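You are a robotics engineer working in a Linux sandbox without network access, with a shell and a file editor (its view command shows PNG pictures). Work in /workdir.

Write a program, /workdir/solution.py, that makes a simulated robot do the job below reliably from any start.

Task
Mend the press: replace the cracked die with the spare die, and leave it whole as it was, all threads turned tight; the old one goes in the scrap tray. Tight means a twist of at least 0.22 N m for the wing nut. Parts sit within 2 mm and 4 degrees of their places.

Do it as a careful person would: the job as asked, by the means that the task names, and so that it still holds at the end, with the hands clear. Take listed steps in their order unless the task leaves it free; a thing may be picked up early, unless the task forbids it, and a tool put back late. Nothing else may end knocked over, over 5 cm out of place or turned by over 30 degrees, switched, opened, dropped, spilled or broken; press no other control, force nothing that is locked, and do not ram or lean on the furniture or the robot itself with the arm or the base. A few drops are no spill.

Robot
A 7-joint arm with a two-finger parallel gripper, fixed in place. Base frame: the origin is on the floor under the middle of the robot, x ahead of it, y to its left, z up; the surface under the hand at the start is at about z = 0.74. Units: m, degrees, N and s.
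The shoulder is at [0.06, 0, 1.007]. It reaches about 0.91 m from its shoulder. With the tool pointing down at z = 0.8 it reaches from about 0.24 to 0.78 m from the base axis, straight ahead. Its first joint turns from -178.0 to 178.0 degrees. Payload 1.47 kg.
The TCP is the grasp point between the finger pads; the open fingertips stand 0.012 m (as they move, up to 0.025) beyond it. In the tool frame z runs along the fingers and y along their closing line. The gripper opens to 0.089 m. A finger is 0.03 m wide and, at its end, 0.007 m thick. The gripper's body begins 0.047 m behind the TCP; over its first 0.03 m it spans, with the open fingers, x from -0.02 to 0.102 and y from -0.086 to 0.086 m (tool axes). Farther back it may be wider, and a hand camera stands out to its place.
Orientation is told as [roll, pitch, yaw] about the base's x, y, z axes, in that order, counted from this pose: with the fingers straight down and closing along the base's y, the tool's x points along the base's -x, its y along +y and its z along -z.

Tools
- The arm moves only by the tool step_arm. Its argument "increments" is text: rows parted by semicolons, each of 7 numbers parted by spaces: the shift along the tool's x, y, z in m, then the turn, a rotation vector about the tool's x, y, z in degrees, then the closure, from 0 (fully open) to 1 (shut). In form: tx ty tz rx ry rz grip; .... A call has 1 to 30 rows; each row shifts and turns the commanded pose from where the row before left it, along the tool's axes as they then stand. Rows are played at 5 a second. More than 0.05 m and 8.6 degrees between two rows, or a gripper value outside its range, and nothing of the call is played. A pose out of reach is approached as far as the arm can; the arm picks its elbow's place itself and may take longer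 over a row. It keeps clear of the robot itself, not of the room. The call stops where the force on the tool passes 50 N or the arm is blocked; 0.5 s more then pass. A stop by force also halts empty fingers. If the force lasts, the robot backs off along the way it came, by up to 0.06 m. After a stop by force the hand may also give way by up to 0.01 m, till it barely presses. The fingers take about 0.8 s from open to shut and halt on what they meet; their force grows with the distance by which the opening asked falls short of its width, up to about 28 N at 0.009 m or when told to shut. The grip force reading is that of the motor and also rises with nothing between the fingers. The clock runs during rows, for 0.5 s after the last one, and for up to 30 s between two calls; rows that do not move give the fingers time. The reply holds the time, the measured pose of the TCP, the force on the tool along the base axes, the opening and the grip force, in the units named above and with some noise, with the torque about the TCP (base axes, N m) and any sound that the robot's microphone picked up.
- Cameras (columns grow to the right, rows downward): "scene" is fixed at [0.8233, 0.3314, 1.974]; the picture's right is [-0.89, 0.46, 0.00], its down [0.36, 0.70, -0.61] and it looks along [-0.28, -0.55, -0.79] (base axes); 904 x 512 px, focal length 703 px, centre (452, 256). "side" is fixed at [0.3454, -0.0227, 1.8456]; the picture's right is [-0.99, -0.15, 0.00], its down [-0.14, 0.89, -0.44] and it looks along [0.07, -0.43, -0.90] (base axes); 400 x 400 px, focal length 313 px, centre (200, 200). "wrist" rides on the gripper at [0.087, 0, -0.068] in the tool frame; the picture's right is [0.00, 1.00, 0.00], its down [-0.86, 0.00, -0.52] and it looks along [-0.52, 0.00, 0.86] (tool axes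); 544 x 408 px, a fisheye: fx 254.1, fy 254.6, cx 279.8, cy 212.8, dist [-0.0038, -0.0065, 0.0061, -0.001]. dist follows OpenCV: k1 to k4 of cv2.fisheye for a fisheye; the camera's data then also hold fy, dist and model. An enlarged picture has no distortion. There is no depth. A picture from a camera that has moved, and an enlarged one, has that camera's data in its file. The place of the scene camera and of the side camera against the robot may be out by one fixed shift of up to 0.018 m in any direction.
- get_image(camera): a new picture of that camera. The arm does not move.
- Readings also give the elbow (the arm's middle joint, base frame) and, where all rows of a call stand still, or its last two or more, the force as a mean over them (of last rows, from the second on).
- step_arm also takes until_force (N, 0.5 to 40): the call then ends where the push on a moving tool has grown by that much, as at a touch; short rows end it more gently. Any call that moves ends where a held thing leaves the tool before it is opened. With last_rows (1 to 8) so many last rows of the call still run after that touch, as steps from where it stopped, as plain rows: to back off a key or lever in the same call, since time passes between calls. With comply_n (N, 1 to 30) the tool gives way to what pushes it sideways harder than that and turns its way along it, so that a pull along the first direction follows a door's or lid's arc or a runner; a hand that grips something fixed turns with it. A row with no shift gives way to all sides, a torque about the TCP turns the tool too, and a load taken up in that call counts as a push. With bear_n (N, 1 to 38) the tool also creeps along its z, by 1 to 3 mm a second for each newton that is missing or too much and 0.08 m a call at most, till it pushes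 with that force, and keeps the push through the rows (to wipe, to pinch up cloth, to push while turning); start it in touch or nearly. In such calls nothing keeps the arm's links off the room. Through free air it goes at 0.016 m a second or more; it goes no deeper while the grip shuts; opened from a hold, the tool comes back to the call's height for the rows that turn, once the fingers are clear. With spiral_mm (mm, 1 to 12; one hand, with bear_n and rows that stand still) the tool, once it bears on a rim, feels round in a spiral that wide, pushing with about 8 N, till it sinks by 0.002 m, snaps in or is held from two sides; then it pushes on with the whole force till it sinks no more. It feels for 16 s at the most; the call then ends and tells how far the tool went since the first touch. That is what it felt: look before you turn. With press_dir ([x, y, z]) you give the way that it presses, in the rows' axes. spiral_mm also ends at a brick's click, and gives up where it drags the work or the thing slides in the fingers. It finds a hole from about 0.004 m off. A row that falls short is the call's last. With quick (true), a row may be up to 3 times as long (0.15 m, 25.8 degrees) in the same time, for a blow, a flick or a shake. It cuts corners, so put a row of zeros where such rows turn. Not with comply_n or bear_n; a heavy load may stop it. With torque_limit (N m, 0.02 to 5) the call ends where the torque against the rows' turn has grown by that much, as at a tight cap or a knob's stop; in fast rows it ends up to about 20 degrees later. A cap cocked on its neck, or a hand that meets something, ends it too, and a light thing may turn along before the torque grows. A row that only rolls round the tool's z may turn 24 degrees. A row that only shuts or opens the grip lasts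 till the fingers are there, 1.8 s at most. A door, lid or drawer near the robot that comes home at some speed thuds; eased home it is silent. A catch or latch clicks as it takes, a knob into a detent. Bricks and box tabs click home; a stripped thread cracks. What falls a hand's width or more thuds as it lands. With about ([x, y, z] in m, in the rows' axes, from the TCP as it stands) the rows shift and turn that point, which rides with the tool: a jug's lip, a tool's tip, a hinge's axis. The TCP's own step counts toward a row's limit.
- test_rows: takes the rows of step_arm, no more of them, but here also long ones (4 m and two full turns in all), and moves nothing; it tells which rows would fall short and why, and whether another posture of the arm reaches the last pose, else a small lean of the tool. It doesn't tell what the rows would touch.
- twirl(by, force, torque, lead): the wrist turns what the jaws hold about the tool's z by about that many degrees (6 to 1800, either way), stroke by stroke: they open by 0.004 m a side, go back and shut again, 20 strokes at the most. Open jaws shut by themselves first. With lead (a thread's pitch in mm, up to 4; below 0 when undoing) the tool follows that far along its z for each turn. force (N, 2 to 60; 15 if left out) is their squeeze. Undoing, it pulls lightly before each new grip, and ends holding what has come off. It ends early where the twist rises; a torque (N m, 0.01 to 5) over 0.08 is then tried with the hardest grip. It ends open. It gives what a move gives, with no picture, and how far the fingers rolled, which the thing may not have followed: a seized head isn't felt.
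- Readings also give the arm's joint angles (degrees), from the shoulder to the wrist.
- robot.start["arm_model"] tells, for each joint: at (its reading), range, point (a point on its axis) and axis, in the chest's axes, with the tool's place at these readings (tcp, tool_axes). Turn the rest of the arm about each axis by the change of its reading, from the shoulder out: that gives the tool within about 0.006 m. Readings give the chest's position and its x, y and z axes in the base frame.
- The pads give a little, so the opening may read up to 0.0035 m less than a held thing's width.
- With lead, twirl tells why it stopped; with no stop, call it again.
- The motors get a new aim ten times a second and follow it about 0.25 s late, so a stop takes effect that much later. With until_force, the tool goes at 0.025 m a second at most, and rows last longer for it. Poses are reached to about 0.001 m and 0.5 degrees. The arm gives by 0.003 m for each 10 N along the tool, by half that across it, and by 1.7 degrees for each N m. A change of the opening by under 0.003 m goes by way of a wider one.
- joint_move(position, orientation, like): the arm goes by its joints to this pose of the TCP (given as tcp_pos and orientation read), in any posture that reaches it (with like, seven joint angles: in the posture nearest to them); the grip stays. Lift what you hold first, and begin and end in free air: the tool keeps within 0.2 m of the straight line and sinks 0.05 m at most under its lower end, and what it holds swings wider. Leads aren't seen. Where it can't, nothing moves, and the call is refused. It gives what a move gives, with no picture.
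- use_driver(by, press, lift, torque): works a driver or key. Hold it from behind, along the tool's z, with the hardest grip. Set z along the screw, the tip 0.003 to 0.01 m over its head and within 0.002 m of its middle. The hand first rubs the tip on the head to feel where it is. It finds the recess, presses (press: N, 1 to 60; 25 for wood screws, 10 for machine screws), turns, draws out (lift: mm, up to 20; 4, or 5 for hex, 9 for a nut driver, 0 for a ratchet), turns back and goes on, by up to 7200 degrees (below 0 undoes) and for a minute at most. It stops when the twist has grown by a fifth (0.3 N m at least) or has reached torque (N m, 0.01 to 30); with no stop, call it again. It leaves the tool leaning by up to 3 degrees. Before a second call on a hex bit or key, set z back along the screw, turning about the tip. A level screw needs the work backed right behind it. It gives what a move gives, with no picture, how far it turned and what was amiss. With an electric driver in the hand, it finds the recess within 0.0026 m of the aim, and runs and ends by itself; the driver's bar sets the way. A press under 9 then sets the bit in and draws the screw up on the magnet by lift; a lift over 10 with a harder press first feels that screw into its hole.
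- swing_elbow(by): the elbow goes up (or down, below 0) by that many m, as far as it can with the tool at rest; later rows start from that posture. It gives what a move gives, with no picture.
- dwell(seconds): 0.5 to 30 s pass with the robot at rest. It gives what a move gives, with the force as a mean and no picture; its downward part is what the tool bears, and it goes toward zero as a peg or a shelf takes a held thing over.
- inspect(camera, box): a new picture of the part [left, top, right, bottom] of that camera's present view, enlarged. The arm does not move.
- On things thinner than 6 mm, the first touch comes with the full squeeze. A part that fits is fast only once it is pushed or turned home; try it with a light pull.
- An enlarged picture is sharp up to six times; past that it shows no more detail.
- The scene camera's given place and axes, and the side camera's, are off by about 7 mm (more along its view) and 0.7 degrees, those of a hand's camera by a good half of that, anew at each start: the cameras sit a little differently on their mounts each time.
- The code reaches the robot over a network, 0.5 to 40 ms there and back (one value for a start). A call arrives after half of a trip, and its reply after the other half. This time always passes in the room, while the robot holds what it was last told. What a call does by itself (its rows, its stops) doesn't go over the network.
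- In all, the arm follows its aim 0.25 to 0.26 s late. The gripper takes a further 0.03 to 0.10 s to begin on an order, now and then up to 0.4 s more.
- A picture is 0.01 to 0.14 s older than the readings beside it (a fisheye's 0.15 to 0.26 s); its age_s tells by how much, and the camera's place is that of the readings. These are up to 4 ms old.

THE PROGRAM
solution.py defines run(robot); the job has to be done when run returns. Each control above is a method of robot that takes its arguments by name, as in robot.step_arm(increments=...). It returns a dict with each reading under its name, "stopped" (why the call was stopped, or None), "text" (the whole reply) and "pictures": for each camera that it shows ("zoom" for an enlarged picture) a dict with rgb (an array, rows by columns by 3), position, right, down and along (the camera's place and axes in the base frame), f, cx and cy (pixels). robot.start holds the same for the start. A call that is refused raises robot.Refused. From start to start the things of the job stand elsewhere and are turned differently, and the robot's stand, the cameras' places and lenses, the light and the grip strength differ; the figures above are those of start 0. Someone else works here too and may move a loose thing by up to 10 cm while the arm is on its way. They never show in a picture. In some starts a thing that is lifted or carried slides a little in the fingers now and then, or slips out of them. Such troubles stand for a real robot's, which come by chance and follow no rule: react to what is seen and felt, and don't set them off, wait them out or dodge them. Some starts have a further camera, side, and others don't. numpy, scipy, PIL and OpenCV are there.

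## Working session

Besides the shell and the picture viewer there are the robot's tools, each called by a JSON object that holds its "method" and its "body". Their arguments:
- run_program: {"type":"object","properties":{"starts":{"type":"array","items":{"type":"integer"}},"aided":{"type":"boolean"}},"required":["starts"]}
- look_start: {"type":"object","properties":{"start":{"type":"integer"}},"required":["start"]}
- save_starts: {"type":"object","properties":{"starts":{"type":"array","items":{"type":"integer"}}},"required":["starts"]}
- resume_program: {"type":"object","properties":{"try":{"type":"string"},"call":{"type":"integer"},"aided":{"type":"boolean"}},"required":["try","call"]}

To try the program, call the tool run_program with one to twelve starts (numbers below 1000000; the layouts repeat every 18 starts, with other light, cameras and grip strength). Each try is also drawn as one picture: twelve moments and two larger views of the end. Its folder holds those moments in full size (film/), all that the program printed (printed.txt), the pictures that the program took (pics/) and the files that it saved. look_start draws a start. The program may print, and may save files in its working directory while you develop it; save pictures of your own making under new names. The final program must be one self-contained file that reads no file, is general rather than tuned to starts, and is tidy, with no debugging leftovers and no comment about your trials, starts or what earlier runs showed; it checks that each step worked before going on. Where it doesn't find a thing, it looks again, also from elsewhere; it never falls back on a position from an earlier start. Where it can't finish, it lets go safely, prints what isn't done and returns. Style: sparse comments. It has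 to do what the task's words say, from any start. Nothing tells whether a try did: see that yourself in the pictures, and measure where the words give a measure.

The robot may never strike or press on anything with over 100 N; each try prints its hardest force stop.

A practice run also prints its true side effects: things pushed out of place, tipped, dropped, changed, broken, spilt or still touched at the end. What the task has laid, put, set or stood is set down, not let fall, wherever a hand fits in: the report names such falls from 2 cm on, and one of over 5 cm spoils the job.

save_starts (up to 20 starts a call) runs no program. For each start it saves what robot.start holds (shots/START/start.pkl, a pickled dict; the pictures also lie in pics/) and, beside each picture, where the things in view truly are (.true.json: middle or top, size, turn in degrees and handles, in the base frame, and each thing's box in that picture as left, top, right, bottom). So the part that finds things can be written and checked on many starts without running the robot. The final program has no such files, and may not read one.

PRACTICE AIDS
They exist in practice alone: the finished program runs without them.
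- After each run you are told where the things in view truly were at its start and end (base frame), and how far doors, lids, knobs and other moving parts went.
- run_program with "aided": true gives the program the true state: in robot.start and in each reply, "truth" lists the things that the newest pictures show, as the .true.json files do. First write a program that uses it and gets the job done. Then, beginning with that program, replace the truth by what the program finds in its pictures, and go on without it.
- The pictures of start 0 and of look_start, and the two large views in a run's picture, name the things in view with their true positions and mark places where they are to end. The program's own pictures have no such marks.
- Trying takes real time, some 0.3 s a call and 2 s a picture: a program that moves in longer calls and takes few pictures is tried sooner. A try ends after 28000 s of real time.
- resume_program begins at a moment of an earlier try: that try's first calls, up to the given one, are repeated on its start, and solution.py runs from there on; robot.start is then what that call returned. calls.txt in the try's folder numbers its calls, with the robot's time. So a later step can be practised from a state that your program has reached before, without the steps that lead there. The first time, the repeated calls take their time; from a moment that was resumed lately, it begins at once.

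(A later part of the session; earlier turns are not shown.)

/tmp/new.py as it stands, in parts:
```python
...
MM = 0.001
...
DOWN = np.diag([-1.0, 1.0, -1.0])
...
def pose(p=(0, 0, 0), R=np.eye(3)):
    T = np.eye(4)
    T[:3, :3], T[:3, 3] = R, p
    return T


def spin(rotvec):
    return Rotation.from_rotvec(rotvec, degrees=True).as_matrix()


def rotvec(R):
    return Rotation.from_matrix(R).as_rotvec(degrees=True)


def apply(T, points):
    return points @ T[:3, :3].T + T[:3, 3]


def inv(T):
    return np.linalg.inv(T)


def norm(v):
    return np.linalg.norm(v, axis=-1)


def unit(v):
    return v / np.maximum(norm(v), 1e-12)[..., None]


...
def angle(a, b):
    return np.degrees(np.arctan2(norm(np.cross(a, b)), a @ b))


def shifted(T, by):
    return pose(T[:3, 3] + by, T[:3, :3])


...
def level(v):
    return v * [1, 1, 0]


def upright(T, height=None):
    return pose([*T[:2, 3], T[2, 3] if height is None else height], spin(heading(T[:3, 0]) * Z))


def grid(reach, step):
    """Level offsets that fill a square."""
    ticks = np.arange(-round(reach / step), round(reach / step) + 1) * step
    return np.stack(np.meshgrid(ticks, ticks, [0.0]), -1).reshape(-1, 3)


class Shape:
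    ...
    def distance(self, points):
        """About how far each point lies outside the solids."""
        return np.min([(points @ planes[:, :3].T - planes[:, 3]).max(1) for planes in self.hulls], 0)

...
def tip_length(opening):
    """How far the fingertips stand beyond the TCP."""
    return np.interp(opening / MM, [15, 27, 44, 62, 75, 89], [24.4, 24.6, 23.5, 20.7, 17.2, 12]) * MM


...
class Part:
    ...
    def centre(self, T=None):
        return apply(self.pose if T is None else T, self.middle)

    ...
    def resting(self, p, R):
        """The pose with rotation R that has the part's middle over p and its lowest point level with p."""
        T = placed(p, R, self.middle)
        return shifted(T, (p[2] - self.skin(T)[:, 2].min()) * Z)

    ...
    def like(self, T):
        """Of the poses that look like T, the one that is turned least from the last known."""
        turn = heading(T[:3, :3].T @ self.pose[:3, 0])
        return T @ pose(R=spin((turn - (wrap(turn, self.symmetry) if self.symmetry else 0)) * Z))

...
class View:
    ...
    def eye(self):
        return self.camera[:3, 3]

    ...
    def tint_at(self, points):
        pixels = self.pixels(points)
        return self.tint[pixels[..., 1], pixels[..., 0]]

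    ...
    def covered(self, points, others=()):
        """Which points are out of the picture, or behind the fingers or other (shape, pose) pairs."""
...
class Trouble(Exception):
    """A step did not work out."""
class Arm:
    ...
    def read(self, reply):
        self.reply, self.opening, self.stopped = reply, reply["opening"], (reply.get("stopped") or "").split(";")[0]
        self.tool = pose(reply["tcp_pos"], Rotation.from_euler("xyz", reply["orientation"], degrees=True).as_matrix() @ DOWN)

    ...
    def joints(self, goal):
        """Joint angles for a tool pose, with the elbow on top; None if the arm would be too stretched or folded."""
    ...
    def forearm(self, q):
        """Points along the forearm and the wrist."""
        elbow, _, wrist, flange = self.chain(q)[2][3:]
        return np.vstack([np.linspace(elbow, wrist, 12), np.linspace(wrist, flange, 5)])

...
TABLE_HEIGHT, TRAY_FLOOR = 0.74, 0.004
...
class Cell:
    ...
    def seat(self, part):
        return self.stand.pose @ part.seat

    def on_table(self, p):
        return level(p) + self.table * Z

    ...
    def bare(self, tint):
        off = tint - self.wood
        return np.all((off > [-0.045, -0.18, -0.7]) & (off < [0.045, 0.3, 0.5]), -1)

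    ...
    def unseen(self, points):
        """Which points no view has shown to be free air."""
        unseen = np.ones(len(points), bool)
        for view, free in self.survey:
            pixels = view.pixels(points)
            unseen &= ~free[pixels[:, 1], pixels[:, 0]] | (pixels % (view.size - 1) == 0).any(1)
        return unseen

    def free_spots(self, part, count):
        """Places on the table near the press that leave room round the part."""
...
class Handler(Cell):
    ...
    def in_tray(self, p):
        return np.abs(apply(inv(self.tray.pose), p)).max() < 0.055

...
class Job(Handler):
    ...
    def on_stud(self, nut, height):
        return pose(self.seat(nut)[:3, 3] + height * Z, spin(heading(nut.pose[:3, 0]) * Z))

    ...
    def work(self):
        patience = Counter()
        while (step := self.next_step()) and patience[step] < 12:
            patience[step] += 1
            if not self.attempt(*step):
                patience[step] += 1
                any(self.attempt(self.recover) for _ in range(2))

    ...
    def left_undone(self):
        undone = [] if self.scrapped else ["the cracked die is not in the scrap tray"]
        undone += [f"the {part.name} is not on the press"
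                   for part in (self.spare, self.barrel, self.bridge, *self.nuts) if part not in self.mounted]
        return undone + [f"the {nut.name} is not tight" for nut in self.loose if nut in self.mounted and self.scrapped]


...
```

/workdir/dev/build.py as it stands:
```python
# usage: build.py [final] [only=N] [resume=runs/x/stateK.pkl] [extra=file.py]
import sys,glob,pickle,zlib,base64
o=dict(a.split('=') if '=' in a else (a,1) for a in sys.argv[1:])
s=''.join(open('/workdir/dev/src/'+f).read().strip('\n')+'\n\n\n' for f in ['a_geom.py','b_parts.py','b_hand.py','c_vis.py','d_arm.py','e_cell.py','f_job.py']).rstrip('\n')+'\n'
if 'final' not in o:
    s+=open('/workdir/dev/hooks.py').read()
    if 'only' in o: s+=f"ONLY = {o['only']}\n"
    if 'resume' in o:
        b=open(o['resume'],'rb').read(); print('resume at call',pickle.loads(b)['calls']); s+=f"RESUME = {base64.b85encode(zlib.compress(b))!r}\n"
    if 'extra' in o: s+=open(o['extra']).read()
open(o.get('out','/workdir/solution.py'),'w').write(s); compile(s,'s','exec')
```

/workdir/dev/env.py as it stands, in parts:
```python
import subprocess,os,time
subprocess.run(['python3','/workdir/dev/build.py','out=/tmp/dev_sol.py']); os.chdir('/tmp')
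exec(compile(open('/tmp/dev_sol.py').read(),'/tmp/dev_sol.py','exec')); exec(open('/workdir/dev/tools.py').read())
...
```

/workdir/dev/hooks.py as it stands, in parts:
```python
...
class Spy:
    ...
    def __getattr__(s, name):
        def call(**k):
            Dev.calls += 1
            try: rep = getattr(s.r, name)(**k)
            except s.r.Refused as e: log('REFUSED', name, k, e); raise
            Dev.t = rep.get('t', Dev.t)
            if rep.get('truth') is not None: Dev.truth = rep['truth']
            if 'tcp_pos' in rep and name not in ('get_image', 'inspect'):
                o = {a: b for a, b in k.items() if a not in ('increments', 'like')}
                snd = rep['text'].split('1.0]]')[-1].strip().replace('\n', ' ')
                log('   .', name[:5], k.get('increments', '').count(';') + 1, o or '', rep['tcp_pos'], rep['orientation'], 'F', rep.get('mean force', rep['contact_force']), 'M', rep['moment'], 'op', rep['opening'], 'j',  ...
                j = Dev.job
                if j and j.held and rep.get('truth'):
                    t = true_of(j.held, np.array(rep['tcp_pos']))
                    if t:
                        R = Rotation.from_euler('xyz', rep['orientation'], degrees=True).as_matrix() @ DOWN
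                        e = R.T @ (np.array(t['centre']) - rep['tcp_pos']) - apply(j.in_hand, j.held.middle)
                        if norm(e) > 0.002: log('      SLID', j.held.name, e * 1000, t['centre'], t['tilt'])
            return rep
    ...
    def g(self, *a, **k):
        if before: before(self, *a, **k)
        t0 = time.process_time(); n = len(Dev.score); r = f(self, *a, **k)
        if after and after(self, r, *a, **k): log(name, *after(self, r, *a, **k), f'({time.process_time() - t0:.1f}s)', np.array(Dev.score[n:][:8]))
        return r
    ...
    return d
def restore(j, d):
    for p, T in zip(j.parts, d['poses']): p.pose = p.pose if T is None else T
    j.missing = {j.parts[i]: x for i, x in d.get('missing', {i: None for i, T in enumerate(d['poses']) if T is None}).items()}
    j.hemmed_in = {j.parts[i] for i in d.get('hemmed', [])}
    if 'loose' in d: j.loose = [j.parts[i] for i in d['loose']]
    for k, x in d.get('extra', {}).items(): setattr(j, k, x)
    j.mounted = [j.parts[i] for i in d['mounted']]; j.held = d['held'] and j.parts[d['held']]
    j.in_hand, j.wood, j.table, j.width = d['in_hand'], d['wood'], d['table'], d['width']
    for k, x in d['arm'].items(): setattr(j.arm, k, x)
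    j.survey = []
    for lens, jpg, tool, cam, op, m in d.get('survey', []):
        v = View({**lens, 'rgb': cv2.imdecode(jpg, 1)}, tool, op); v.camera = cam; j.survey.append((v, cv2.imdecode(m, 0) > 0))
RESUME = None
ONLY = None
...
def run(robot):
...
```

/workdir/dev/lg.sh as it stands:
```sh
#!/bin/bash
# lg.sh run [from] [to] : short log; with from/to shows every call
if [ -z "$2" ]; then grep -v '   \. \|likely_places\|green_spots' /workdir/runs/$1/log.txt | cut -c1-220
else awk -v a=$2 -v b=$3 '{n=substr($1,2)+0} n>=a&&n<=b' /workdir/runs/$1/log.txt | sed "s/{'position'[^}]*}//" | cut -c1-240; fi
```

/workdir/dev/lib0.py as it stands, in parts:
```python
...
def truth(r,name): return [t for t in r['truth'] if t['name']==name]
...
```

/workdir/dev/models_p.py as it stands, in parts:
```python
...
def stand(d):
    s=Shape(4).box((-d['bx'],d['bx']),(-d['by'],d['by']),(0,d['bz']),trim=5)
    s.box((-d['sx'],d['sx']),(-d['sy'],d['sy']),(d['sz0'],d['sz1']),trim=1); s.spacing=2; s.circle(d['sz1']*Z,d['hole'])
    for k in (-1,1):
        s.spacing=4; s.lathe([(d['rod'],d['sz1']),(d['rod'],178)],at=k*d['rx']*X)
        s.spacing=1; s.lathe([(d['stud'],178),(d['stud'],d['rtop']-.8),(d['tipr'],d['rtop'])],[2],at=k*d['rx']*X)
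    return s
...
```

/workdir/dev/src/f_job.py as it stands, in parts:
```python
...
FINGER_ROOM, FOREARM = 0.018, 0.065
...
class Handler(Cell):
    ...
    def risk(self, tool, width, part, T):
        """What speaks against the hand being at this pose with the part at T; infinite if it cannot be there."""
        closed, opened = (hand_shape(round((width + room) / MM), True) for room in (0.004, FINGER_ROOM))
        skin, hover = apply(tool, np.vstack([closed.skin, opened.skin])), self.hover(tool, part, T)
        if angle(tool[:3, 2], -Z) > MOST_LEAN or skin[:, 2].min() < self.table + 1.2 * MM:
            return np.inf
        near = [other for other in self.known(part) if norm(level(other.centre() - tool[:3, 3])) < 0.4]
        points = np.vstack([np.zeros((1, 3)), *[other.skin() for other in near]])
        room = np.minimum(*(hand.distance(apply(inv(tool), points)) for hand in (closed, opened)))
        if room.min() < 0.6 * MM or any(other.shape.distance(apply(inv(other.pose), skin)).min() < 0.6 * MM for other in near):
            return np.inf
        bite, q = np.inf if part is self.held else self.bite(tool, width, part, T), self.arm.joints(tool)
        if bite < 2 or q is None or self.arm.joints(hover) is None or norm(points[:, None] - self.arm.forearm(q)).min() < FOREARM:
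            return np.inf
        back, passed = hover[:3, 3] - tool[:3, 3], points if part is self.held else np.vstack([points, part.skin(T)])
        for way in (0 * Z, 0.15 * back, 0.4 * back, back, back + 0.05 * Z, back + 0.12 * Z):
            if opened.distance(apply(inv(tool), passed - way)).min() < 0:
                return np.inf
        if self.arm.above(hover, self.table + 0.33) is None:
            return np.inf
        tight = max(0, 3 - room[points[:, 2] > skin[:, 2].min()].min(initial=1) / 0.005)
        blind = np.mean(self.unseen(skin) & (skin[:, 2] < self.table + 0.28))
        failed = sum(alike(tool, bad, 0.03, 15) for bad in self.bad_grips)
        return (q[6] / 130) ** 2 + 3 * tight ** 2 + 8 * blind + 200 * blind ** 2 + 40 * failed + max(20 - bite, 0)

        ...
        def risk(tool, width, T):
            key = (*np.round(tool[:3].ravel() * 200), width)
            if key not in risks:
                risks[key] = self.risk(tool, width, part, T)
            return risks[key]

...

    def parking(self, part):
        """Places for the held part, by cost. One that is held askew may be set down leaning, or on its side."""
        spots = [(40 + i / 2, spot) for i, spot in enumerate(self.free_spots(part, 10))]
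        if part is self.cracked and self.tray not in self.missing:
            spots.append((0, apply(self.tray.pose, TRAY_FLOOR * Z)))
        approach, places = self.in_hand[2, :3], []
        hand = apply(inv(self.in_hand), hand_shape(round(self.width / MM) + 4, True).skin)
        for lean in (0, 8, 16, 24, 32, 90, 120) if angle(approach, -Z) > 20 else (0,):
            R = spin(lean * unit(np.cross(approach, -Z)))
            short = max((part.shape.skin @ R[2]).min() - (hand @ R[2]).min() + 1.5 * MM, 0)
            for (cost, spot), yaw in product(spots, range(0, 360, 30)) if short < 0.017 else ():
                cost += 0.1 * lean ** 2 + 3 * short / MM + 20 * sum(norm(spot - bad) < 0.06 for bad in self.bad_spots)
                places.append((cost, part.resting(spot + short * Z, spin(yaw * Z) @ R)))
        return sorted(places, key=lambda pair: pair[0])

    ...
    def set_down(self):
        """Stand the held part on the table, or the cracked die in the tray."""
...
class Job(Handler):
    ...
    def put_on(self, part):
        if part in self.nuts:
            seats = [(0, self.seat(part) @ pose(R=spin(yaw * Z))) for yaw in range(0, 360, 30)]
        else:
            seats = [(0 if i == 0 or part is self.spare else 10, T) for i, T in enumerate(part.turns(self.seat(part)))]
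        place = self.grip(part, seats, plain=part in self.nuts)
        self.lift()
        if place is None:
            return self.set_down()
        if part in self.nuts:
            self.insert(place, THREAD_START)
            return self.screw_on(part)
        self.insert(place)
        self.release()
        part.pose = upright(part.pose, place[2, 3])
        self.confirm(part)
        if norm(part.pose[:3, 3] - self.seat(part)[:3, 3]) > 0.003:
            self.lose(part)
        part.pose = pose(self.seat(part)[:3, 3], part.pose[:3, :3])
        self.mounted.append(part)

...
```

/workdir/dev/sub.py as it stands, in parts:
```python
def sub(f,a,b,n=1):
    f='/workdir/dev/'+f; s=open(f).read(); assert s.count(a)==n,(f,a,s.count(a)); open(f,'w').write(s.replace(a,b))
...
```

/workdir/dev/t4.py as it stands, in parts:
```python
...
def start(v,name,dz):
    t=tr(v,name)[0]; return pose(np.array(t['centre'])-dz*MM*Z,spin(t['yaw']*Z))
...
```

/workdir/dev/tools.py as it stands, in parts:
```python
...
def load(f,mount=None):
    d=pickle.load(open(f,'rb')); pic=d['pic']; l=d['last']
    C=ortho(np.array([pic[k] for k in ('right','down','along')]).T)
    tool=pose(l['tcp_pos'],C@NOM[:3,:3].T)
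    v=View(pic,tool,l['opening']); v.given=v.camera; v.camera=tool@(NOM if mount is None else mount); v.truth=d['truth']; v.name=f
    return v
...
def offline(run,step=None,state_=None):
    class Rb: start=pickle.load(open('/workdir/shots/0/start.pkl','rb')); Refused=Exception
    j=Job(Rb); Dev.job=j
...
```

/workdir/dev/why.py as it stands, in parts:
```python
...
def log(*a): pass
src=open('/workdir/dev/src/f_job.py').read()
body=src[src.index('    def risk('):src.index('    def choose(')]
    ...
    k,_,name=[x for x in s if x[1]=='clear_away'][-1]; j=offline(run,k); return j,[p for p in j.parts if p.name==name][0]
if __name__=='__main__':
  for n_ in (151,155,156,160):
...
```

```bash
cd /workdir; for r in 223 220; do echo "## $r"; dev/lg.sh 032_start$r | grep '=====\|TROUBLE\|SLID\| find \|choose.*nut' | cut -c1-170 | awk '/SLID/{if(++n>2)next} !/SLID/{n=0} {print}' | sed 's/array//g' | head -$([ $r = 223 ] && echo 26 || echo 70); done
```

```text
## 223
[0 0] ===== 0 find_press press
[20 29] ===== 1 find scrap tray
[31 42] find scrap tray [ 520.52 -175.1   754.4 ] yaw 0.1 tilt 0.0 | err [ 0.52 -0.1  -0.6 ] yaw 0.1 truetilt 0 (2.1s) [0.71 0.71 0.71 0.71 0.71 0.42 0.42 0.41]
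[31 42] ===== 2 find spare die
[41 60] find spare die [442.24 238.86 750.9 ] yaw -24.3 tilt 0.0 | err [ 0.24 -0.14 -0.1 ] yaw -0.3 truetilt 0 (4.5s) [0.88 0.75 0.89 0.88 0.75 0.89 0.75 0.53]
[41 60] ===== 3 clear_away second wing nut
[41 60] choose second wing nut (90, 'lean', 0, 'w', 0.004, 'tcp', ([ 0. ,  0. , 38.9]), ([525.06, 104.85, 917.9 ]), 90, 0) (0.1s) []
[105 184] choose second wing nut (103, 'lean', 0, 'w', 0.004, 'tcp', ([ 0.26, -0.33, 39.38]), ([565.12, 244.85, 739.9 ]), 30, 0) (0.3s) []
[115 198] ===== 4 clear_away first wing nut
[115 198] choose first wing nut (-90, 'lean', 0, 'w', 0.004, 'tcp', ([ 0. ,  0. , 38.9]), ([525.17, -15.15, 917.9 ]), 90, 0) (0.1s) []
[180 324] choose first wing nut (88, 'lean', 0, 'w', 0.004, 'tcp', ([ 0.27,  0.4 , 39.61]), ([685.12,  -5.15, 739.9 ]), 180, 0) (0.6s) []
[190 338] ===== 5 clear_away bridge
[209 367] ===== 6 clear_away barrel
[228 396] ===== 7 clear_away cracked die
[249 425] ===== 8 put_on spare die
[268 460] ===== 9 put_on barrel
[290 494] ===== 10 put_on bridge
[322 535] ===== 11 put_on first wing nut
[322 535] choose first wing nut (0, 'lean', 0, 'w', 0.004, 'tcp', ([ 0. ,  0. , 38.9]), ([524.27, -15.29, 917.9 ]), 90, 0) (0.4s) []
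[334 552] TROUBLE put_on the first wing nut is not where it should be < put_on grip confirm lose
[335 554] ===== 12 find first wing nut
[354 583] find first wing nut [778.12 -21.37 750.75] yaw -177.0 tilt 0.0 | err [ 0.12 -0.37 -0.25] yaw 0.0 truetilt 0 (19.2s) [0.64 0.64 0.64 0.47 0.51 0.64 0.47 0.47]
[354 583] ===== 13 put_on first wing nut
[354 583] choose first wing nut None (0.0s) []
[354 583] choose first wing nut (3, 'lean', 10, 'w', 0.004, 'tcp', ([ 3.63, -0.  , 38.58]), ([778.12, -21.37, 739.9 ]), -177, 0) (0.1s) []
[364 616] choose first wing nut (3, 'lean', 10, 'w', 0.004, 'tcp', ([ 3.84,  0.03, 37.6 ]), ([674.45,  24.71, 739.9 ]), -60, 0) (0.6s) []
## 220
[0 0] ===== 0 find_press press
[20 29] ===== 1 find scrap tray
[31 42] find scrap tray [ 206.66 -599.3   754.5 ] yaw -44.8 tilt 0.0 | err [-1.34 -1.3  -0.5 ] yaw 0.2 truetilt 0 (2.0s) [0.7  0.7  0.7  0.7  0.7  0.43 0.44 0.29]
[31 42] ===== 2 find spare die
[41 60] find spare die [ 510.77 -310.82  751.  ] yaw 3.7 tilt 0.0 | err [ 0.77  0.18 -0.  ] yaw -0.3 truetilt 0 (4.4s) [0.89 0.89 0.89 0.76 0.76 0.9  0.76 0.53]
[41 60] ===== 3 clear_away second wing nut
[41 60] choose second wing nut (-135, 'lean', 0, 'w', 0.004, 'tcp', ([-0. ,  0. , 38.9]), ([ 409.93, -402.75,  918.  ]), 45, 0) (0.1s) []
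[105 181] choose second wing nut (41, 'lean', 0, 'w', 0.004, 'tcp', ([-0.48,  0.22, 38.61]), ([ 247.59, -335.26,  740.  ]), 90, 0) (1.2s) []
[108 189]       SLID second wing nut [0.08 0.14 2.84] [0.247, -0.335, 0.798] 1
[110 190]       SLID second wing nut [-1.42 -0.25  2.  ] [0.248, -0.334, 0.798] 1
[115 197] ===== 4 clear_away first wing nut
[115 197] choose first wing nut (-135, 'lean', 0, 'w', 0.004, 'tcp', ([-0. ,  0. , 38.9]), ([ 325.25, -487.78,  918.  ]), 45, 0) (0.1s) []
[180 315] choose first wing nut (29, 'lean', 0, 'w', 0.004, 'tcp', ([-0.03,  0.19, 39.26]), ([ 187.59, -395.26,  740.  ]), 60, 0) (0.9s) []
[190 331] ===== 5 clear_away bridge
[209 359] ===== 6 clear_away barrel
[231 390] ===== 7 clear_away cracked die
[252 418] ===== 8 put_on spare die
[262 439]       SLID spare die [-34.52 -84.65 228.15] [0.508, -0.22, 0.753] 174
[262 439] TROUBLE put_on the part has slipped < put_on insert carry travel move play check_hold
[263 440]       SLID spare die [-33.82 -76.44 230.36] [0.506, -0.228, 0.751] 180
[264 441] TROUBLE recover stopped in row 1: the held thing left the tool < recover feel play
[266 445] ===== 9 find spare die
[285 472] find spare die [ 505.95 -227.45  751.04] yaw -10.9 tilt 179.9 | err [-0.05  0.55  0.04] yaw 0.1 truetilt 180 (10.3s) [0.64 0.51 0.64 0.46 0.46 0.46 0.46 0.44]
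[285 472] ===== 10 clear_away spare die
[310 522] TROUBLE clear_away the spare die is not where it should be < clear_away set_down confirm lose
[312 527] ===== 11 find spare die
[331 556] find spare die [ 542.19 -336.49  762.81] yaw -7.6 tilt 89.9 | err [ 0.19  0.51 -0.19] yaw 0.4 truetilt 90 (10.2s) [0.2  0.21 0.22 0.21 0.2  0.21 0.19 0.16]
[331 556] ===== 12 clear_away spare die
[350 595] ===== 13 put_on spare die
[390 650] ===== 14 put_on barrel
[413 684] ===== 15 put_on bridge
[435 714] ===== 16 put_on first wing nut
[435 714] choose first wing nut (-119, 'lean', 0, 'w', 0.004, 'tcp', ([-0. , -0. , 38.9]), ([ 325.2 , -487.19,  918.  ]), 45, 0) (0.4s) []
[446 731]       SLID first wing nut [ 30.4  114.08 274.95] [0.224, -0.429, 0.751] 0
[446 731] TROUBLE put_on the held thing left the tool < put_on insert carry travel jump
[447 733]       SLID first wing nut [ 30.21 113.99 274.85] [0.224, -0.429, 0.751] 0
[448 733] TROUBLE recover stopped in row 1: the held thing left the tool < recover feel play
[450 738] ===== 17 find first wing nut
[469 766] find first wing nut [ 224.16 -428.43  750.85] yaw 57.5 tilt 0.0 | err [ 0.16  0.57 -0.15] yaw 0.5 truetilt 0 (17.4s) [0.75 0.74 0.59 0.5  0.74 0.59 0.53 0.75]
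[469 766] ===== 18 put_on first wing nut
[469 766] choose first wing nut (-123, 'lean', 0, 'w', 0.004, 'tcp', ([ 0. , -0. , 38.9]), ([ 325.2 , -487.19,  918.  ]), 45, 0) (0.4s) []
[542 909] ===== 19 put_on second wing nut
[542 909] choose second wing nut (-90, 'lean', 0, 'w', 0.004, 'tcp', ([-0. ,  0. , 38.9]), ([ 409.51, -402.46,  918.  ]), 45, 0) (0.4s) []
[616 1035] ===== 20 tighten second wing nut
[620 1039] choose second wing nut (-107, 'lean', 0, 'w', 0.004, 'tcp', ([ 0. ,  0. , 38.9]), ([ 409.21, -402.96,  918.1 ]), 73, 0) (0.1s) []
[636 1054] ===== 21 tighten first wing nut
[640 1058] choose first wing nut (-105, 'lean', 0, 'w', 0.004, 'tcp', ([-0. ,  0. , 38.9]), ([ 324.24, -487.7 ,  918.1 ]), 75, 0) (0.1s) []
[657 1075] ===== 22 tighten second wing nut
[661 1079] choose second wing nut (-137, 'lean', 0, 'w', 0.004, 'tcp', ([ 0. ,  0. , 38.9]), ([ 409.63, -402.49,  917.99]), 43, 0) (0.1s) []
[682 1102] ===== 23 tighten first wing nut
[686 1106] choose first wing nut (-136, 'lean', 0, 'w', 0.004, 'tcp', ([ 0. ,  0. , 38.9]), ([ 324.65, -487.52,  918.  ]), 44, 0) (0.1s) []
[714 1141] ===== 24 tighten second wing nut
[718 1145] choose second wing nut (12, 'lean', 0, 'w', 0.004, 'tcp', ([ 0. , -0. , 38.9]), ([ 409.33, -402.47,  917.88]), 12, 0) (0.1s) []
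[744 1171] ===== 25 tighten first wing nut
[748 1176] choose first wing nut (14, 'lean', 0, 'w', 0.004, 'tcp', ([-0. , -0. , 38.9]), ([ 324.12, -487.54,  917.89]), 14, 0) (0.1s) []
```

```bash
cd /workdir; dev/lg.sh 032_start223 408 416 | cut -c1-230; echo; dev/lg.sh 032_start223 455 463 | cut -c1-230; echo; dev/lg.sh 032_start223 393 399 | cut -c1-230
```

```text
[408 678]    . step_ 2  [0.6804, 0.0148, 0.8133] [0.0, -10.0, 120.2] F [-0.02, -0.02, -0.23] M [0.0, -0.06, 0.02] op 0.0219 j -1.0 53.0  
[409 679]    . step_ 2  [0.6795, 0.0153, 0.8134] [0.0, -10.0, 120.2] F [-0.2, 0.0, 1.4] M [0.0, 0.0, -0.02] op 0.0219 j -1.0 53.0  
[410 679] sight first wing nut True [673.99  24.37 750.75] yaw -59.7 tilt 0.0 | err [-0.01  0.37 -0.25] yaw 0.3 truetilt 0 (0.1s) [0.63]
[411 680]    . step_ 2  [0.6795, 0.0152, 0.8133] [0.0, -10.0, 120.2] F [0.0, 0.1, 0.0] M [-0.01, -0.01, 0.03] op 0.0219 j -1.0 53.0  
[412 682]    . step_ 8 {'until_force': 5} [0.6762, 0.0207, 0.7788] [0.0, -10.1, 120.2] F [0.5, 0.1, 0.6] M [-0.03, -0.02, 0.01] op 0.0219 j -0.8 52.7  
[412 682] settle [ 0.38 -0.53  0.32] [ 0.09  0.05 -0.05] (0.0s) []
[413 684]    . step_ 2  [0.6762, 0.0206, 0.7787] [0.1, -10.1, 120.2] F [0.34, 0.19, -0.1] M [0.0, 0.01, 0.02] op 0.004 j -0.8 52.7  
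[414 685]    . step_ 6 {'until_force': 14} [0.6758, 0.0208, 0.8028] [0.0, -10.0, 120.2] F [-0.1, -0.4, -0.4] M [-0.05, 0.02, 0.0] op 0.0026 j -1.0 53.2  
[414 685]       SLID first wing nut [ 3.43  0.32 23.61] [0.673, 0.025, 0.751] 0
[414 685] choose first wing nut (-60, 'lean', 10, 'w', 0.004, 'tcp', array([ 4.37,  0.03, 38.8 ]), array([674.45,  24.71, 739.9 ]), -60, 0) (0.3s) []
[415 687]    . step_ 2  [0.676, 0.0206, 0.8023] [0.0, -10.1, 120.2] F [-0.1, 0.5, 1.6] M [-0.04, -0.01, 0.02] op 0.0 j -1.0 53.1 STOP stopped in row 1: the held thing left the tool; the commanded pose is now the measured one 
[415 687]       SLID first wing nut [ 3.17  0.39 23.15] [0.673, 0.025, 0.751] 0
[415 687] TROUBLE put_on stopped in row 1: the held thing left the tool < put_on set_down carry travel move play
[416 688]    . dwell 1 {'seconds': 1} [0.6756, 0.021, 0.8024] [0.1, -10.1, 120.2] F [-0.14, -0.17, 0.08] M [-0.01, -0.01, -0.03] op 0.0 j -1.0 53.2  
[416 688]       SLID first wing nut [ 3.72  0.16 23.16] [0.673, 0.025, 0.751] 0

[455 762]    . step_ 2  [0.678, 0.0174, 0.8153] [-0.3, -9.2, 120.0] F [0.03, 0.06, -0.2] M [-0.02, 0.02, 0.02] op 0.022 j -0.8 53.9  
[456 763]    . step_ 2  [0.6784, 0.0174, 0.8129] [-0.2, -10.1, 120.0] F [-0.4, 0.3, 0.5] M [0.02, -0.02, -0.01] op 0.022 j -0.4 53.4  
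[457 763] sight first wing nut True [674.15  25.62 750.75] yaw -60.2 tilt 0.0 | err [ 0.15  0.62 -0.25] yaw -0.2 truetilt 0 (0.5s) [0.62 0.62 0.62 0.62 0.37 0.37]
[458 764]    . step_ 2  [0.6783, 0.0173, 0.8129] [-0.2, -10.1, 120.0] F [-0.1, -0.8, 0.1] M [-0.01, -0.03, -0.03] op 0.022 j -0.5 53.4  
[459 766]    . step_ 8 {'until_force': 5} [0.6755, 0.0229, 0.778] [-0.2, -10.1, 120.0] F [-0.3, -0.2, -0.7] M [0.02, -0.02, -0.03] op 0.022 j -0.3 53.2  
[459 766] settle [-0.46  0.43 -0.48] [ 0.18 -0.12  0.13] (0.0s) []
[460 768]    . step_ 2  [0.6756, 0.0229, 0.7781] [-0.2, -10.1, 120.0] F [-0.09, -0.06, 0.21] M [-0.03, 0.01, 0.03] op 0.004 j -0.3 53.2  
[461 770]    . step_ 6 {'until_force': 14} [0.6762, 0.0226, 0.802] [-0.2, -10.1, 120.0] F [-0.1, 0.0, -0.4] M [0.0, -0.01, 0.02] op 0.0001 j -0.4 53.6  
[461 770]       SLID first wing nut [ 8.31  3.36 22.53] [0.674, 0.02, 0.751] 0
[461 770] TROUBLE put_on the part has slipped < put_on lift feel play check_hold
[462 771]    . dwell 1 {'seconds': 1} [0.6764, 0.0226, 0.8021] [-0.2, -10.1, 120.0] F [0.1, -0.05, 0.02] M [-0.01, -0.01, 0.03] op 0.0001 j -0.4 53.6  
[462 771]       SLID first wing nut [ 8.23  3.53 22.65] [0.674, 0.02, 0.751] 0
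[463 772]    . step_ 11 {'until_force': 14} [0.6762, 0.0226, 0.8017] [-0.2, -10.1, 120.0] F [0.1, -1.0, -0.1] M [-0.01, 0.0, -0.01] op 0.0001 j -0.4 53.6 STOP stopped in row 1: the held thing left the tool; the commanded pose is n
[463 772] TROUBLE recover stopped in row 1: the held thing left the tool < recover feel play

[393 660]    . step_ 2  [0.6794, 0.0164, 0.8139] [0.3, -8.9, 120.1] F [0.03, -0.43, 0.01] M [0.01, -0.01, -0.02] op 0.0222 j -1.1 54.1  
[394 661]    . step_ 2  [0.6795, 0.0155, 0.8127] [0.0, -10.0, 120.2] F [-0.7, -0.3, 1.0] M [0.0, 0.01, -0.02] op 0.0222 j -0.7 53.2  
[395 661] sight first wing nut True [674.09  23.82 750.75] yaw -59.7 tilt 0.0 | err [ 0.09 -0.18 -0.25] yaw 0.3 truetilt 0 (0.5s) [0.59 0.59 0.59 0.59 0.36 0.31]
[396 662]    . step_ 2  [0.6793, 0.0148, 0.8129] [0.0, -10.0, 120.2] F [0.1, -0.6, -0.2] M [0.02, -0.01, -0.01] op 0.0222 j -0.7 53.1  
[397 664]    . step_ 8 {'until_force': 5} [0.6764, 0.0207, 0.7781] [0.0, -10.0, 120.2] F [0.1, -0.2, -0.1] M [-0.02, 0.0, 0.02] op 0.0222 j -0.5 52.9  
[397 664] settle [ 0.48  0.01 -0.38] [-0.    0.   -0.05] (0.0s) []
[398 666]    . step_ 2  [0.6763, 0.0208, 0.778] [0.0, -10.0, 120.2] F [-0.05, 0.04, -0.09] M [0.0, 0.01, -0.03] op 0.004 j -0.5 52.9  
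[399 667]    . step_ 6 {'until_force': 14} [0.6763, 0.0204, 0.8019] [0.0, -10.0, 120.2] F [0.4, 0.1, -0.4] M [0.0, 0.02, 0.0] op 0.004 j -0.7 53.3  
[399 667] choose first wing nut (-60, 'lean', 10, 'w', 0.004, 'tcp', array([ 3.72, -0.  , 38.1 ]), array([674.45,  24.71, 739.9 ]), -60, 0) (0.3s) []
```

```bash
cd /workdir; grep -h 'TROUBLE' runs/02[5-9]_*/log.txt runs/032*/log.txt | grep -v 'dev drop' | sed 's/^\[[0-9 ]*\] TROUBLE //; s/stopped in row [0-9]*: //; s/;.*</ </' | grep 'slipped\|left' | grep -v '^recover' | sort | uniq -c | sort -rn
```

```text
      8 clear_away the held thing left the tool < clear_away set_down travel move play
      3 put_on the held thing left the tool < put_on insert carry travel jump
      2 clear_away the part has slipped < clear_away set_down carry travel move play check_hold
      1 put_on the part has slipped < put_on lift feel play check_hold
      1 put_on the part has slipped < put_on insert carry travel move play check_hold
      1 put_on the held thing left the tool < put_on set_down carry travel move play
      1 put_on the held thing left the tool < put_on lift feel play
      1 put_on the held thing left the tool < put_on insert carry travel move play
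      1 find the held thing left the tool < find recognise close_views view_from travel jump
      1 clear_away the part has slipped < clear_away set_down travel move play check_hold
      1 clear_away the part has slipped < clear_away set_down feel play check_hold
      1 clear_away the held thing left the tool < clear_away set_down set_down carry travel jump
      1 clear_away the held thing left the tool < clear_away set_down feel play
      1 clear_away the held thing left the tool < clear_away set_down carry travel move play
      1 clear_away the held thing left the tool < clear_away set_down carry travel jump
      1 clear_away the held thing left the tool < clear_away lift feel play
```

```bash
cd /workdir; nproc; free -g | head -2; for n in $(seq 0 17); do for r in runs/02[7-9]_start* runs/032*; do s=${r##*start}; if [ $((s%18)) = $n ] && [ -f $r/state3.pkl ]; then echo -n "$n:${r#runs/} "; fi; done; echo; done; cat dev/sub.py
```

```text
2
               total        used        free      shared  buff/cache   available
Mem:               3           0           3           0           0           3
0:027_start126 0:028_start144 
1:027_start127 1:028_start145 
2:027_start128 2:028_start146 
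3:027_start129 3:028_start147 
4:027_start130 4:028_start148 4:032_start220 
5:027_start131 5:028_start149 
6:027_start132 6:029_start150 
7:027_start133 7:029_start151 7:032_start223 
8:027_start134 8:029_start152 
9:027_start135 9:029_start153 
10:027_start136 10:029_start154 
11:027_start137 11:029_start155 
12:028_start138 12:029_start156 
13:028_start139 13:029_start157 
14:028_start140 14:029_start158 
15:028_start141 15:029_start159 
16:028_start142 16:029_start160 
17:028_start143 17:029_start161 
def sub(f,a,b,n=1):
    f='/workdir/dev/'+f; s=open(f).read(); assert s.count(a)==n,(f,a,s.count(a)); open(f,'w').write(s.replace(a,b))
def between(f,a,b,new):
    f='/workdir/dev/'+f; s=open(f).read(); i=s.index(a); k=s.index(b,i) if b else len(s); open(f,'w').write(s[:i]+new+s[k:])
```

```bash
cd /workdir; cat > dev/plansim.py <<'EOF'
# planning-level simulation (dev only): plansim.py first count slip_rate [helper_moves]
import sys,os; os.environ['OMP_NUM_THREADS']=os.environ['OPENBLAS_NUM_THREADS']='1'
import subprocess,pickle,glob,time,traceback
from scipy.spatial import ConvexHull
out=f'/tmp/plan_{os.getpid()}.py'; subprocess.run(['python3','/workdir/dev/build.py','final','out='+out]); exec(compile(open(out).read(),out,'exec')); os.remove(out)
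cv2.setNumThreads(1)
h=open('/workdir/dev/hooks.py').read(); exec(h[h.index('def restore'):h.index('RESUME = None')])
np.set_printoptions(precision=0,suppress=True,linewidth=200)
RUNS={}
for r in sorted(glob.glob('/workdir/runs/02[89]_start*')): RUNS[int(r.split('start')[1])%18]=r
class FakeArm(Arm):
    def sync(s):
        s.tool=s.aim; q=s.joints(s.aim)
        if q is not None: s.reply={**s.reply,'joint angles':q}
    def play(s,rows,**o):
        for row in np.array(rows): s.aim=s.aim@pose(row[:3],spin(row[3:6]))
        s.sync(); s.opening=max((1-s.closure)*s.FULL_OPENING,s.between); s.held_at=s.tool; return False
    def line(s,goal,step=0): return [s.row(s.aim[:3,:3].T@(goal[:3,3]-s.aim[:3,3]),rotvec(s.aim[:3,:3].T@goal[:3,:3]))]
    def jump(s,goal): s.aim=goal; s.sync(); s.held_at=s.tool
    def rest(s,seconds=0): pass
    def look(s,points=None): return None
def stable(part):
    H=ConvexHull(part.shape.skin); c=part.middle*([1,1,0.55] if 'bridge' in part.name or 'nut' in part.name else 1); res=[]
    rng=np.random.default_rng(0)
    for d in unit(rng.normal(size=(60,3))):
        for _ in range(400):
            p=part.shape.skin-c; w=np.exp((p@d-(p@d).max())/0.0004); g=w@p/w.sum(); d=unit(d-0.02*unit(g-(g@d)*d))
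        res.append(d)
    return res
STABLE={}
def lying(part,d,rng):
    if d[2]<-0.995: d=-Z
    if d[2]>0.995: return spin(rng.uniform(0,360)*Z)@spin(180*X)
    return spin(rng.uniform(0,360)*Z)@spin(angle(d,-Z)*unit(np.cross(d,-Z)))
class Sim(Job):
    def setup(s,seed,slip,moves):
        s.rng=np.random.default_rng(seed); s.slip=slip; s.notes=[]
        restore(s,pickle.load(open(RUNS[seed%18]+'/state3.pkl','rb')))
        s.arm.__class__=FakeArm; s.arm.between=0; s.arm.sync()
        s.truth={p:p.pose for p in s.parts}
        movable=[s.spare,s.barrel,s.bridge,*s.nuts]
        s.to_move=[movable[i] for i in s.rng.permutation(5)[:moves]]
        for p in s.parts[2:]:
            if p.name not in STABLE: STABLE[p.name]=stable(p)
    def say(s,*a): s.notes.append(' '.join(map(str,a)))
    def where(s,part): return f"{apply(inv(s.stand.pose),part.centre(s.truth[part]))[:2]*1000} out {norm(level(part.centre(s.truth[part])-s.arm.shoulder)):.2f} tilt {angle(s.truth[part][:3,2],Z):.0f}"
    def free(s,part,T,room):
        skin=part.skin(T); c=s.on_table(part.centre(T))
        pts=c+grid(0.02,0.01)
        ok=np.any([s.bare(v.tint_at(pts))&~v.covered(pts) for v,_ in s.survey],0).mean()>0.7
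        near=[o for o in s.parts if o is not part]
        ok|=min(o.shape.distance(apply(inv(o.pose),c[None])).min() for o in (s.stand,s.tray))<0.05
        ok&=s.unseen(skin).mean()<0.1 and not s.in_tray(c+0.005*Z)
        ok&=np.any(np.abs(apply(inv(s.stand.pose),c))[:2]>[0.095,0.06])
        return ok and all(o.shape.distance(apply(inv(s.truth[o]),skin)).min()>room for o in near) and 0.25<norm(level(c-s.arm.shoulder))<0.78
    def land(s,part,p,reach,upright_share):
        for _ in range(300):
            D=STABLE[part.name]; d=-Z if s.rng.random()<upright_share else D[s.rng.integers(len(D))]
            T=part.resting(s.on_table(p)+spin(s.rng.uniform(0,360)*Z)@X*s.rng.uniform(0,reach),lying(part,d,s.rng))
            if s.free(part,T,0.001): break
            reach+=0.001
        s.truth[part]=T
    def sight(s,part,view=None,spread=None):
        if part in s.to_move and part not in s.mounted and s.gripping:
            s.to_move.remove(part)
            for _ in range(100):
                T=shifted(s.truth[part],spin(s.rng.uniform(0,360)*Z)@X*s.rng.uniform(0.04,0.1))
                if s.free(part,T,0.01): s.truth[part]=T; s.say('  HELPER',part.name,s.where(part)); break
        if part is s.stand: return True
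        T=s.truth[part]
        if norm(part.centre(T)-part.centre())>0.012 or angle(T[:3,2],part.pose[:3,2])>10: return False
        part.pose=part.like(T); return True
    def close_views(s,*a): return []
    def sight_held(s,view): s.held.pose=s.arm.tool@s.in_hand; return True
    def find(s,part): part.pose=part.like(s.truth[part]); del s.missing[part]
    def grip(s,part,*a,**k):
        s.gripping=True
        try: r=Job.grip(s,part,*a,**k)
        finally: s.gripping=False
        lean=angle(s.arm.tool[:3,2],-Z); ask=angle(s.in_hand[2,:3],-Z)
        if lean>1 or ask>1: s.say(f'  grip lean {lean:.0f} askew {ask:.0f} w {s.width*1000:.0f}')
        return r
    def take_hold(s,part): s.arm.between=s.width; Job.take_hold(s,part)
    def let_go(s): s.arm.between=0; Job.let_go(s)
    def release(s):
        part=s.held; T=s.arm.tool@s.in_hand; Job.release(s)
        if part in s.mounted or s.inserting: s.truth[part]=pose(s.seat(part)[:3,3],upright(T)[:3,:3]); s.inserting=False; return
        c=part.centre(T); floor=s.on_table(c)+TRAY_FLOOR*s.in_tray(s.on_table(c)+0.005*Z)*Z; tilt=angle(T[:3,2],Z)
        if tilt<5 or tilt<40 and s.rng.random()<0.85: s.truth[part]=part.resting(floor,upright(T)[:3,:3])
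        elif tilt<40: s.land(part,c,0.02,0)
        else:
            d=max(STABLE[part.name],key=lambda d:-T[2,:3]@d); w=T[:3,:3]@d
            s.truth[part]=part.resting(floor,spin(angle(w,-Z)*unit(np.cross(w,-Z)))@T[:3,:3])
        if tilt>5: s.say(f'  released at tilt {tilt:.0f}',s.where(part))
    def insert(s,*a): Job.insert(s,*a); s.inserting=True
    def carry(s,place,gap):
        part,a=s.held,s.arm.tool[:3,3]
        if norm(level(place[:3,3]-a))>0.05 and s.rng.random()<s.slip:
            s.land(part,a+s.rng.random()*(place[:3,3]-a),0.1,0.5); s.arm.between=s.arm.opening=0
            s.say('  SLIP',part.name,s.where(part)); raise Trouble('slipped')
        Job.carry(s,place,gap)
    def unscrew(s,nut): nut.pose=s.on_stud(nut,0); s.grip(nut,plain=True)
    def screw_on(s,nut):
        s.mounted.append(nut); s.release(); nut.pose=s.truth[nut]=s.seat(nut)@pose(R=spin(s.rng.uniform(0,360)*Z))
    def tighten(s,nut): s.grip(nut,plain=True); s.loose.remove(nut); s.release()
    def attempt(s,step,*parts):
        if parts: s.say(step.__name__,parts[0].name); s.steps+=1
        try: step(*parts)
        except (Trouble,ValueError) as t: s.say('  TROUBLE',t); return False
        return True
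    steps=0; gripping=inserting=False
class Rb: start=pickle.load(open('/workdir/shots/0/start.pkl','rb')); Refused=Exception
def one(seed,slip,moves):
    j=Sim(Rb); j.setup(seed,slip,moves); t=time.time()
    try: j.work(); undone=j.left_undone()
    except Exception: undone=[traceback.format_exc()]
    return j,undone,time.time()-t
if __name__=='__main__':
    first,count,slip=int(sys.argv[1]),int(sys.argv[2]),float(sys.argv[3]); moves=int(sys.argv[4]) if sys.argv[4:] else 1
    os.makedirs('/tmp/plan',exist_ok=True)
    for seed in range(first,first+count):
        j,undone,t=one(seed,slip,moves)
        open(f'/tmp/plan/{seed}.txt','w').write('\n'.join(j.notes+undone)+'\n')
        print(seed,seed%18,'FAIL' if undone else 'ok',j.steps,f'{t:.0f}s',sum('SLIP' in n for n in j.notes),flush=True)
EOF
time python3 dev/plansim.py 7 2 0.1 3; cat /tmp/plan/7.txt
```

```text
7 7 ok 24 26s 3
8 8 ok 19 26s 0
clear_away second wing nut
clear_away first wing nut
clear_away bridge
clear_away barrel
clear_away cracked die
  SLIP cracked die [-106.   83.] out 0.39 tilt 0
  TROUBLE slipped
find cracked die
clear_away cracked die
put_on spare die
  HELPER spare die [132. 135.] out 0.37 tilt 0
  TROUBLE the spare die is not where it should be
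find spare die
put_on spare die
put_on barrel
put_on bridge
  HELPER bridge [364. -14.] out 0.63 tilt 0
  TROUBLE the bridge is not where it should be
find bridge
put_on bridge
  SLIP bridge [ 86. -87.] out 0.57 tilt 0
  TROUBLE slipped
find bridge
put_on bridge
put_on first wing nut
put_on second wing nut
  HELPER second wing nut [212. -80.] out 0.60 tilt 0
  TROUBLE the second wing nut is not where it should be
find second wing nut
put_on second wing nut
  SLIP second wing nut [226. -82.] out 0.61 tilt 0
  TROUBLE slipped
find second wing nut
put_on second wing nut
tighten second wing nut
tighten first wing nut
real	0m57.487s
user	0m55.998s
sys	0m0.219s
```

```bash
cd /workdir/dev; cat > /tmp/e.py <<'EOF'
exec(open('/workdir/dev/sub.py').read())
f='src/f_job.py'
sub(f,'''        if bite < 2 or q is None or self.arm.joints(hover) is None or norm(points[:, None] - self.arm.forearm(q)).min() < FOREARM:
            return np.inf
''','''        if bite < 2 or q is None or self.arm.joints(hover) is None:
            return np.inf
        elbow_room = norm(points[:, None] - self.arm.forearm(q)).min() - FOREARM
        if elbow_room < 0:
            return np.inf
''')
sub(f,'''        tight = max(0, 3 - room[points[:, 2] > skin[:, 2].min()].min(initial=1) / 0.005)
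''','''        tight = max(0, 3 - room[points[:, 2] > skin[:, 2].min()].min(initial=elbow_room / 2) / 0.005)
''')
sub(f,'''    def parking(self, part):
        """Places for the held part, by cost. One that is held askew may be set down leaning, or on its side."""
        spots = [(40 + i / 2, spot) for i, spot in enumerate(self.free_spots(part, 10))]
''','''    def from_above(self, part, spot):
        """What speaks against taking the held part up again with the plain grip, if it stood at a spot."""
        height, _, width, depths = part.holds[0]
        T = part.resting(spot, np.eye(3))
        tcp = apply(T, (height - depths[0]) * MM * Z) + tip_length(width * MM) * Z
        return min(300, *(self.risk(pose(tcp, spin(yaw * Z) @ DOWN), width * MM, part, T) for yaw in range(0, 360, 60)))

    def parking(self, part):
        """Places for the held part, by cost. One that is held askew may be set down leaning, or on its side."""
        spots = [(40 + i / 2 + self.from_above(part, spot), spot) for i, spot in enumerate(self.free_spots(part, 12))]
''')
sub(f,'''        if place is None:
            return self.set_down()
''','''        if place is None:
            self.bad_spots.append(self.on_table(part.centre()))
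            return self.set_down()
''')
EOF
python3 /tmp/e.py; cd ..; (python3 dev/plansim.py 1000 36 0.15 3 > /tmp/pa.txt 2>&1 &) ; (python3 dev/plansim.py 2000 36 0.15 3 > /tmp/pb.txt 2>&1 &); sleep 570; cat /tmp/pa.txt /tmp/pb.txt | awk '{print $1,$3,$4,$5}' | tr '\n' ';'
```

```text
1000 ok 18 37s;1001 ok 19 34s;1002 ok 23 60s;1003 ok 23 33s;1004 FAIL 26 49s;1005 ok 26 47s;1006 ok 25 41s;1007 ok 18 26s;1008 ok 24 59s;1009 ok 23 108s;1010 ok 20 41s;2000 ok 37 56s;2001 ok 18 44s;2002 ok 24 58s;2003 ok 19 34s;2004 ok 20 35s;2005 ok 21 30s;2006 ok 22 39s;2007 ok 18 36s;2008 ok 29 53s;2009 ok 18 37s;2010 ok 22 64s;2011 ok 18 39s;
```

```bash
cd /workdir; pkill -f plansim; tail -22 /tmp/plan/1004.txt; cat > /tmp/prof.py <<'EOF'
import sys; sys.argv=['x']
src=open('/workdir/dev/plansim.py').read().split("if __name__")[0]; exec(src)
one(1000,0,0)
import cProfile,pstats
cProfile.run('one(1002,0.15,3)','/tmp/prof'); pstats.Stats('/tmp/prof').sort_stats('cumtime').print_stats(22)
EOF
python3 /tmp/prof.py | cut -c1-140 | tail -28
```

```text
  HELPER second wing nut [-66. 213.] out 0.39 tilt 0
  TROUBLE the second wing nut is not where it should be
find second wing nut
put_on second wing nut
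  SLIP second wing nut [-47. 128.] out 0.46 tilt 100
  TROUBLE slipped
find second wing nut
clear_away second wing nut
  grip lean 0 askew 100 w 22
  TROUBLE there is no room for the second wing nut
clear_away second wing nut
  TROUBLE there is no room for the second wing nut
clear_away second wing nut
  TROUBLE there is no room for the second wing nut
clear_away second wing nut
  TROUBLE there is no room for the second wing nut
clear_away second wing nut
  TROUBLE there is no room for the second wing nut
clear_away second wing nut
  TROUBLE there is no room for the second wing nut
the second wing nut is not on the press
the first wing nut is not tight
   Ordered by: cumulative time
   List reduced from 375 to 22 due to restriction <22>

   ncalls  tottime  percall  cumtime  percall filename:lineno(function)
        1    0.000    0.000   72.742   72.742 {built-in method builtins.exec}
        1    0.002    0.002   72.742   72.742 <string>:1(<module>)
        1    0.000    0.000   72.740   72.740 <string>:113(one)
        1    0.000    0.000   72.696   72.696 /tmp/plan_7554.py:1453(work)
       28    0.003    0.000   72.692    2.596 <string>:106(attempt)
     2597    0.873    0.000   67.032    0.026 /tmp/plan_7554.py:1060(risk)
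       25    0.021    0.001   54.527    2.181 /tmp/plan_7554.py:1088(choose)
     3982    0.047    0.000   54.466    0.014 /tmp/plan_7554.py:1092(risk)
       18    0.011    0.001   53.435    2.969 <string>:76(grip)
       18    0.004    0.000   53.421    2.968 /tmp/plan_7554.py:1121(grip)
       11    0.000    0.000   50.437    4.585 /tmp/plan_7554.py:1381(put_on)
    24668    8.955    0.000   32.133    0.001 /tmp/plan_7554.py:164(distance)
     6871    1.922    0.000   28.534    0.004 /tmp/plan_7554.py:553(joints)
   745259   25.005    0.000   25.005    0.000 {method 'reduce' of 'numpy.ufunc' objects}
   232220    0.121    0.000   22.736    0.000 {method 'max' of 'numpy.ndarray' objects}
        5    0.000    0.000   22.028    4.406 /tmp/plan_7554.py:1369(clear_away)
     1372    0.050    0.000   21.968    0.016 /tmp/plan_7554.py:573(above)
        6    0.001    0.000   18.919    3.153 /tmp/plan_7554.py:1200(set_down)
        6    0.006    0.001   13.858    2.310 /tmp/plan_7554.py:1182(parking)
       72    0.002    0.000   12.339    0.171 /tmp/plan_7554.py:1175(from_above)
      504    0.006    0.000   12.333    0.024 /tmp/plan_7554.py:1180(<genexpr>)
```

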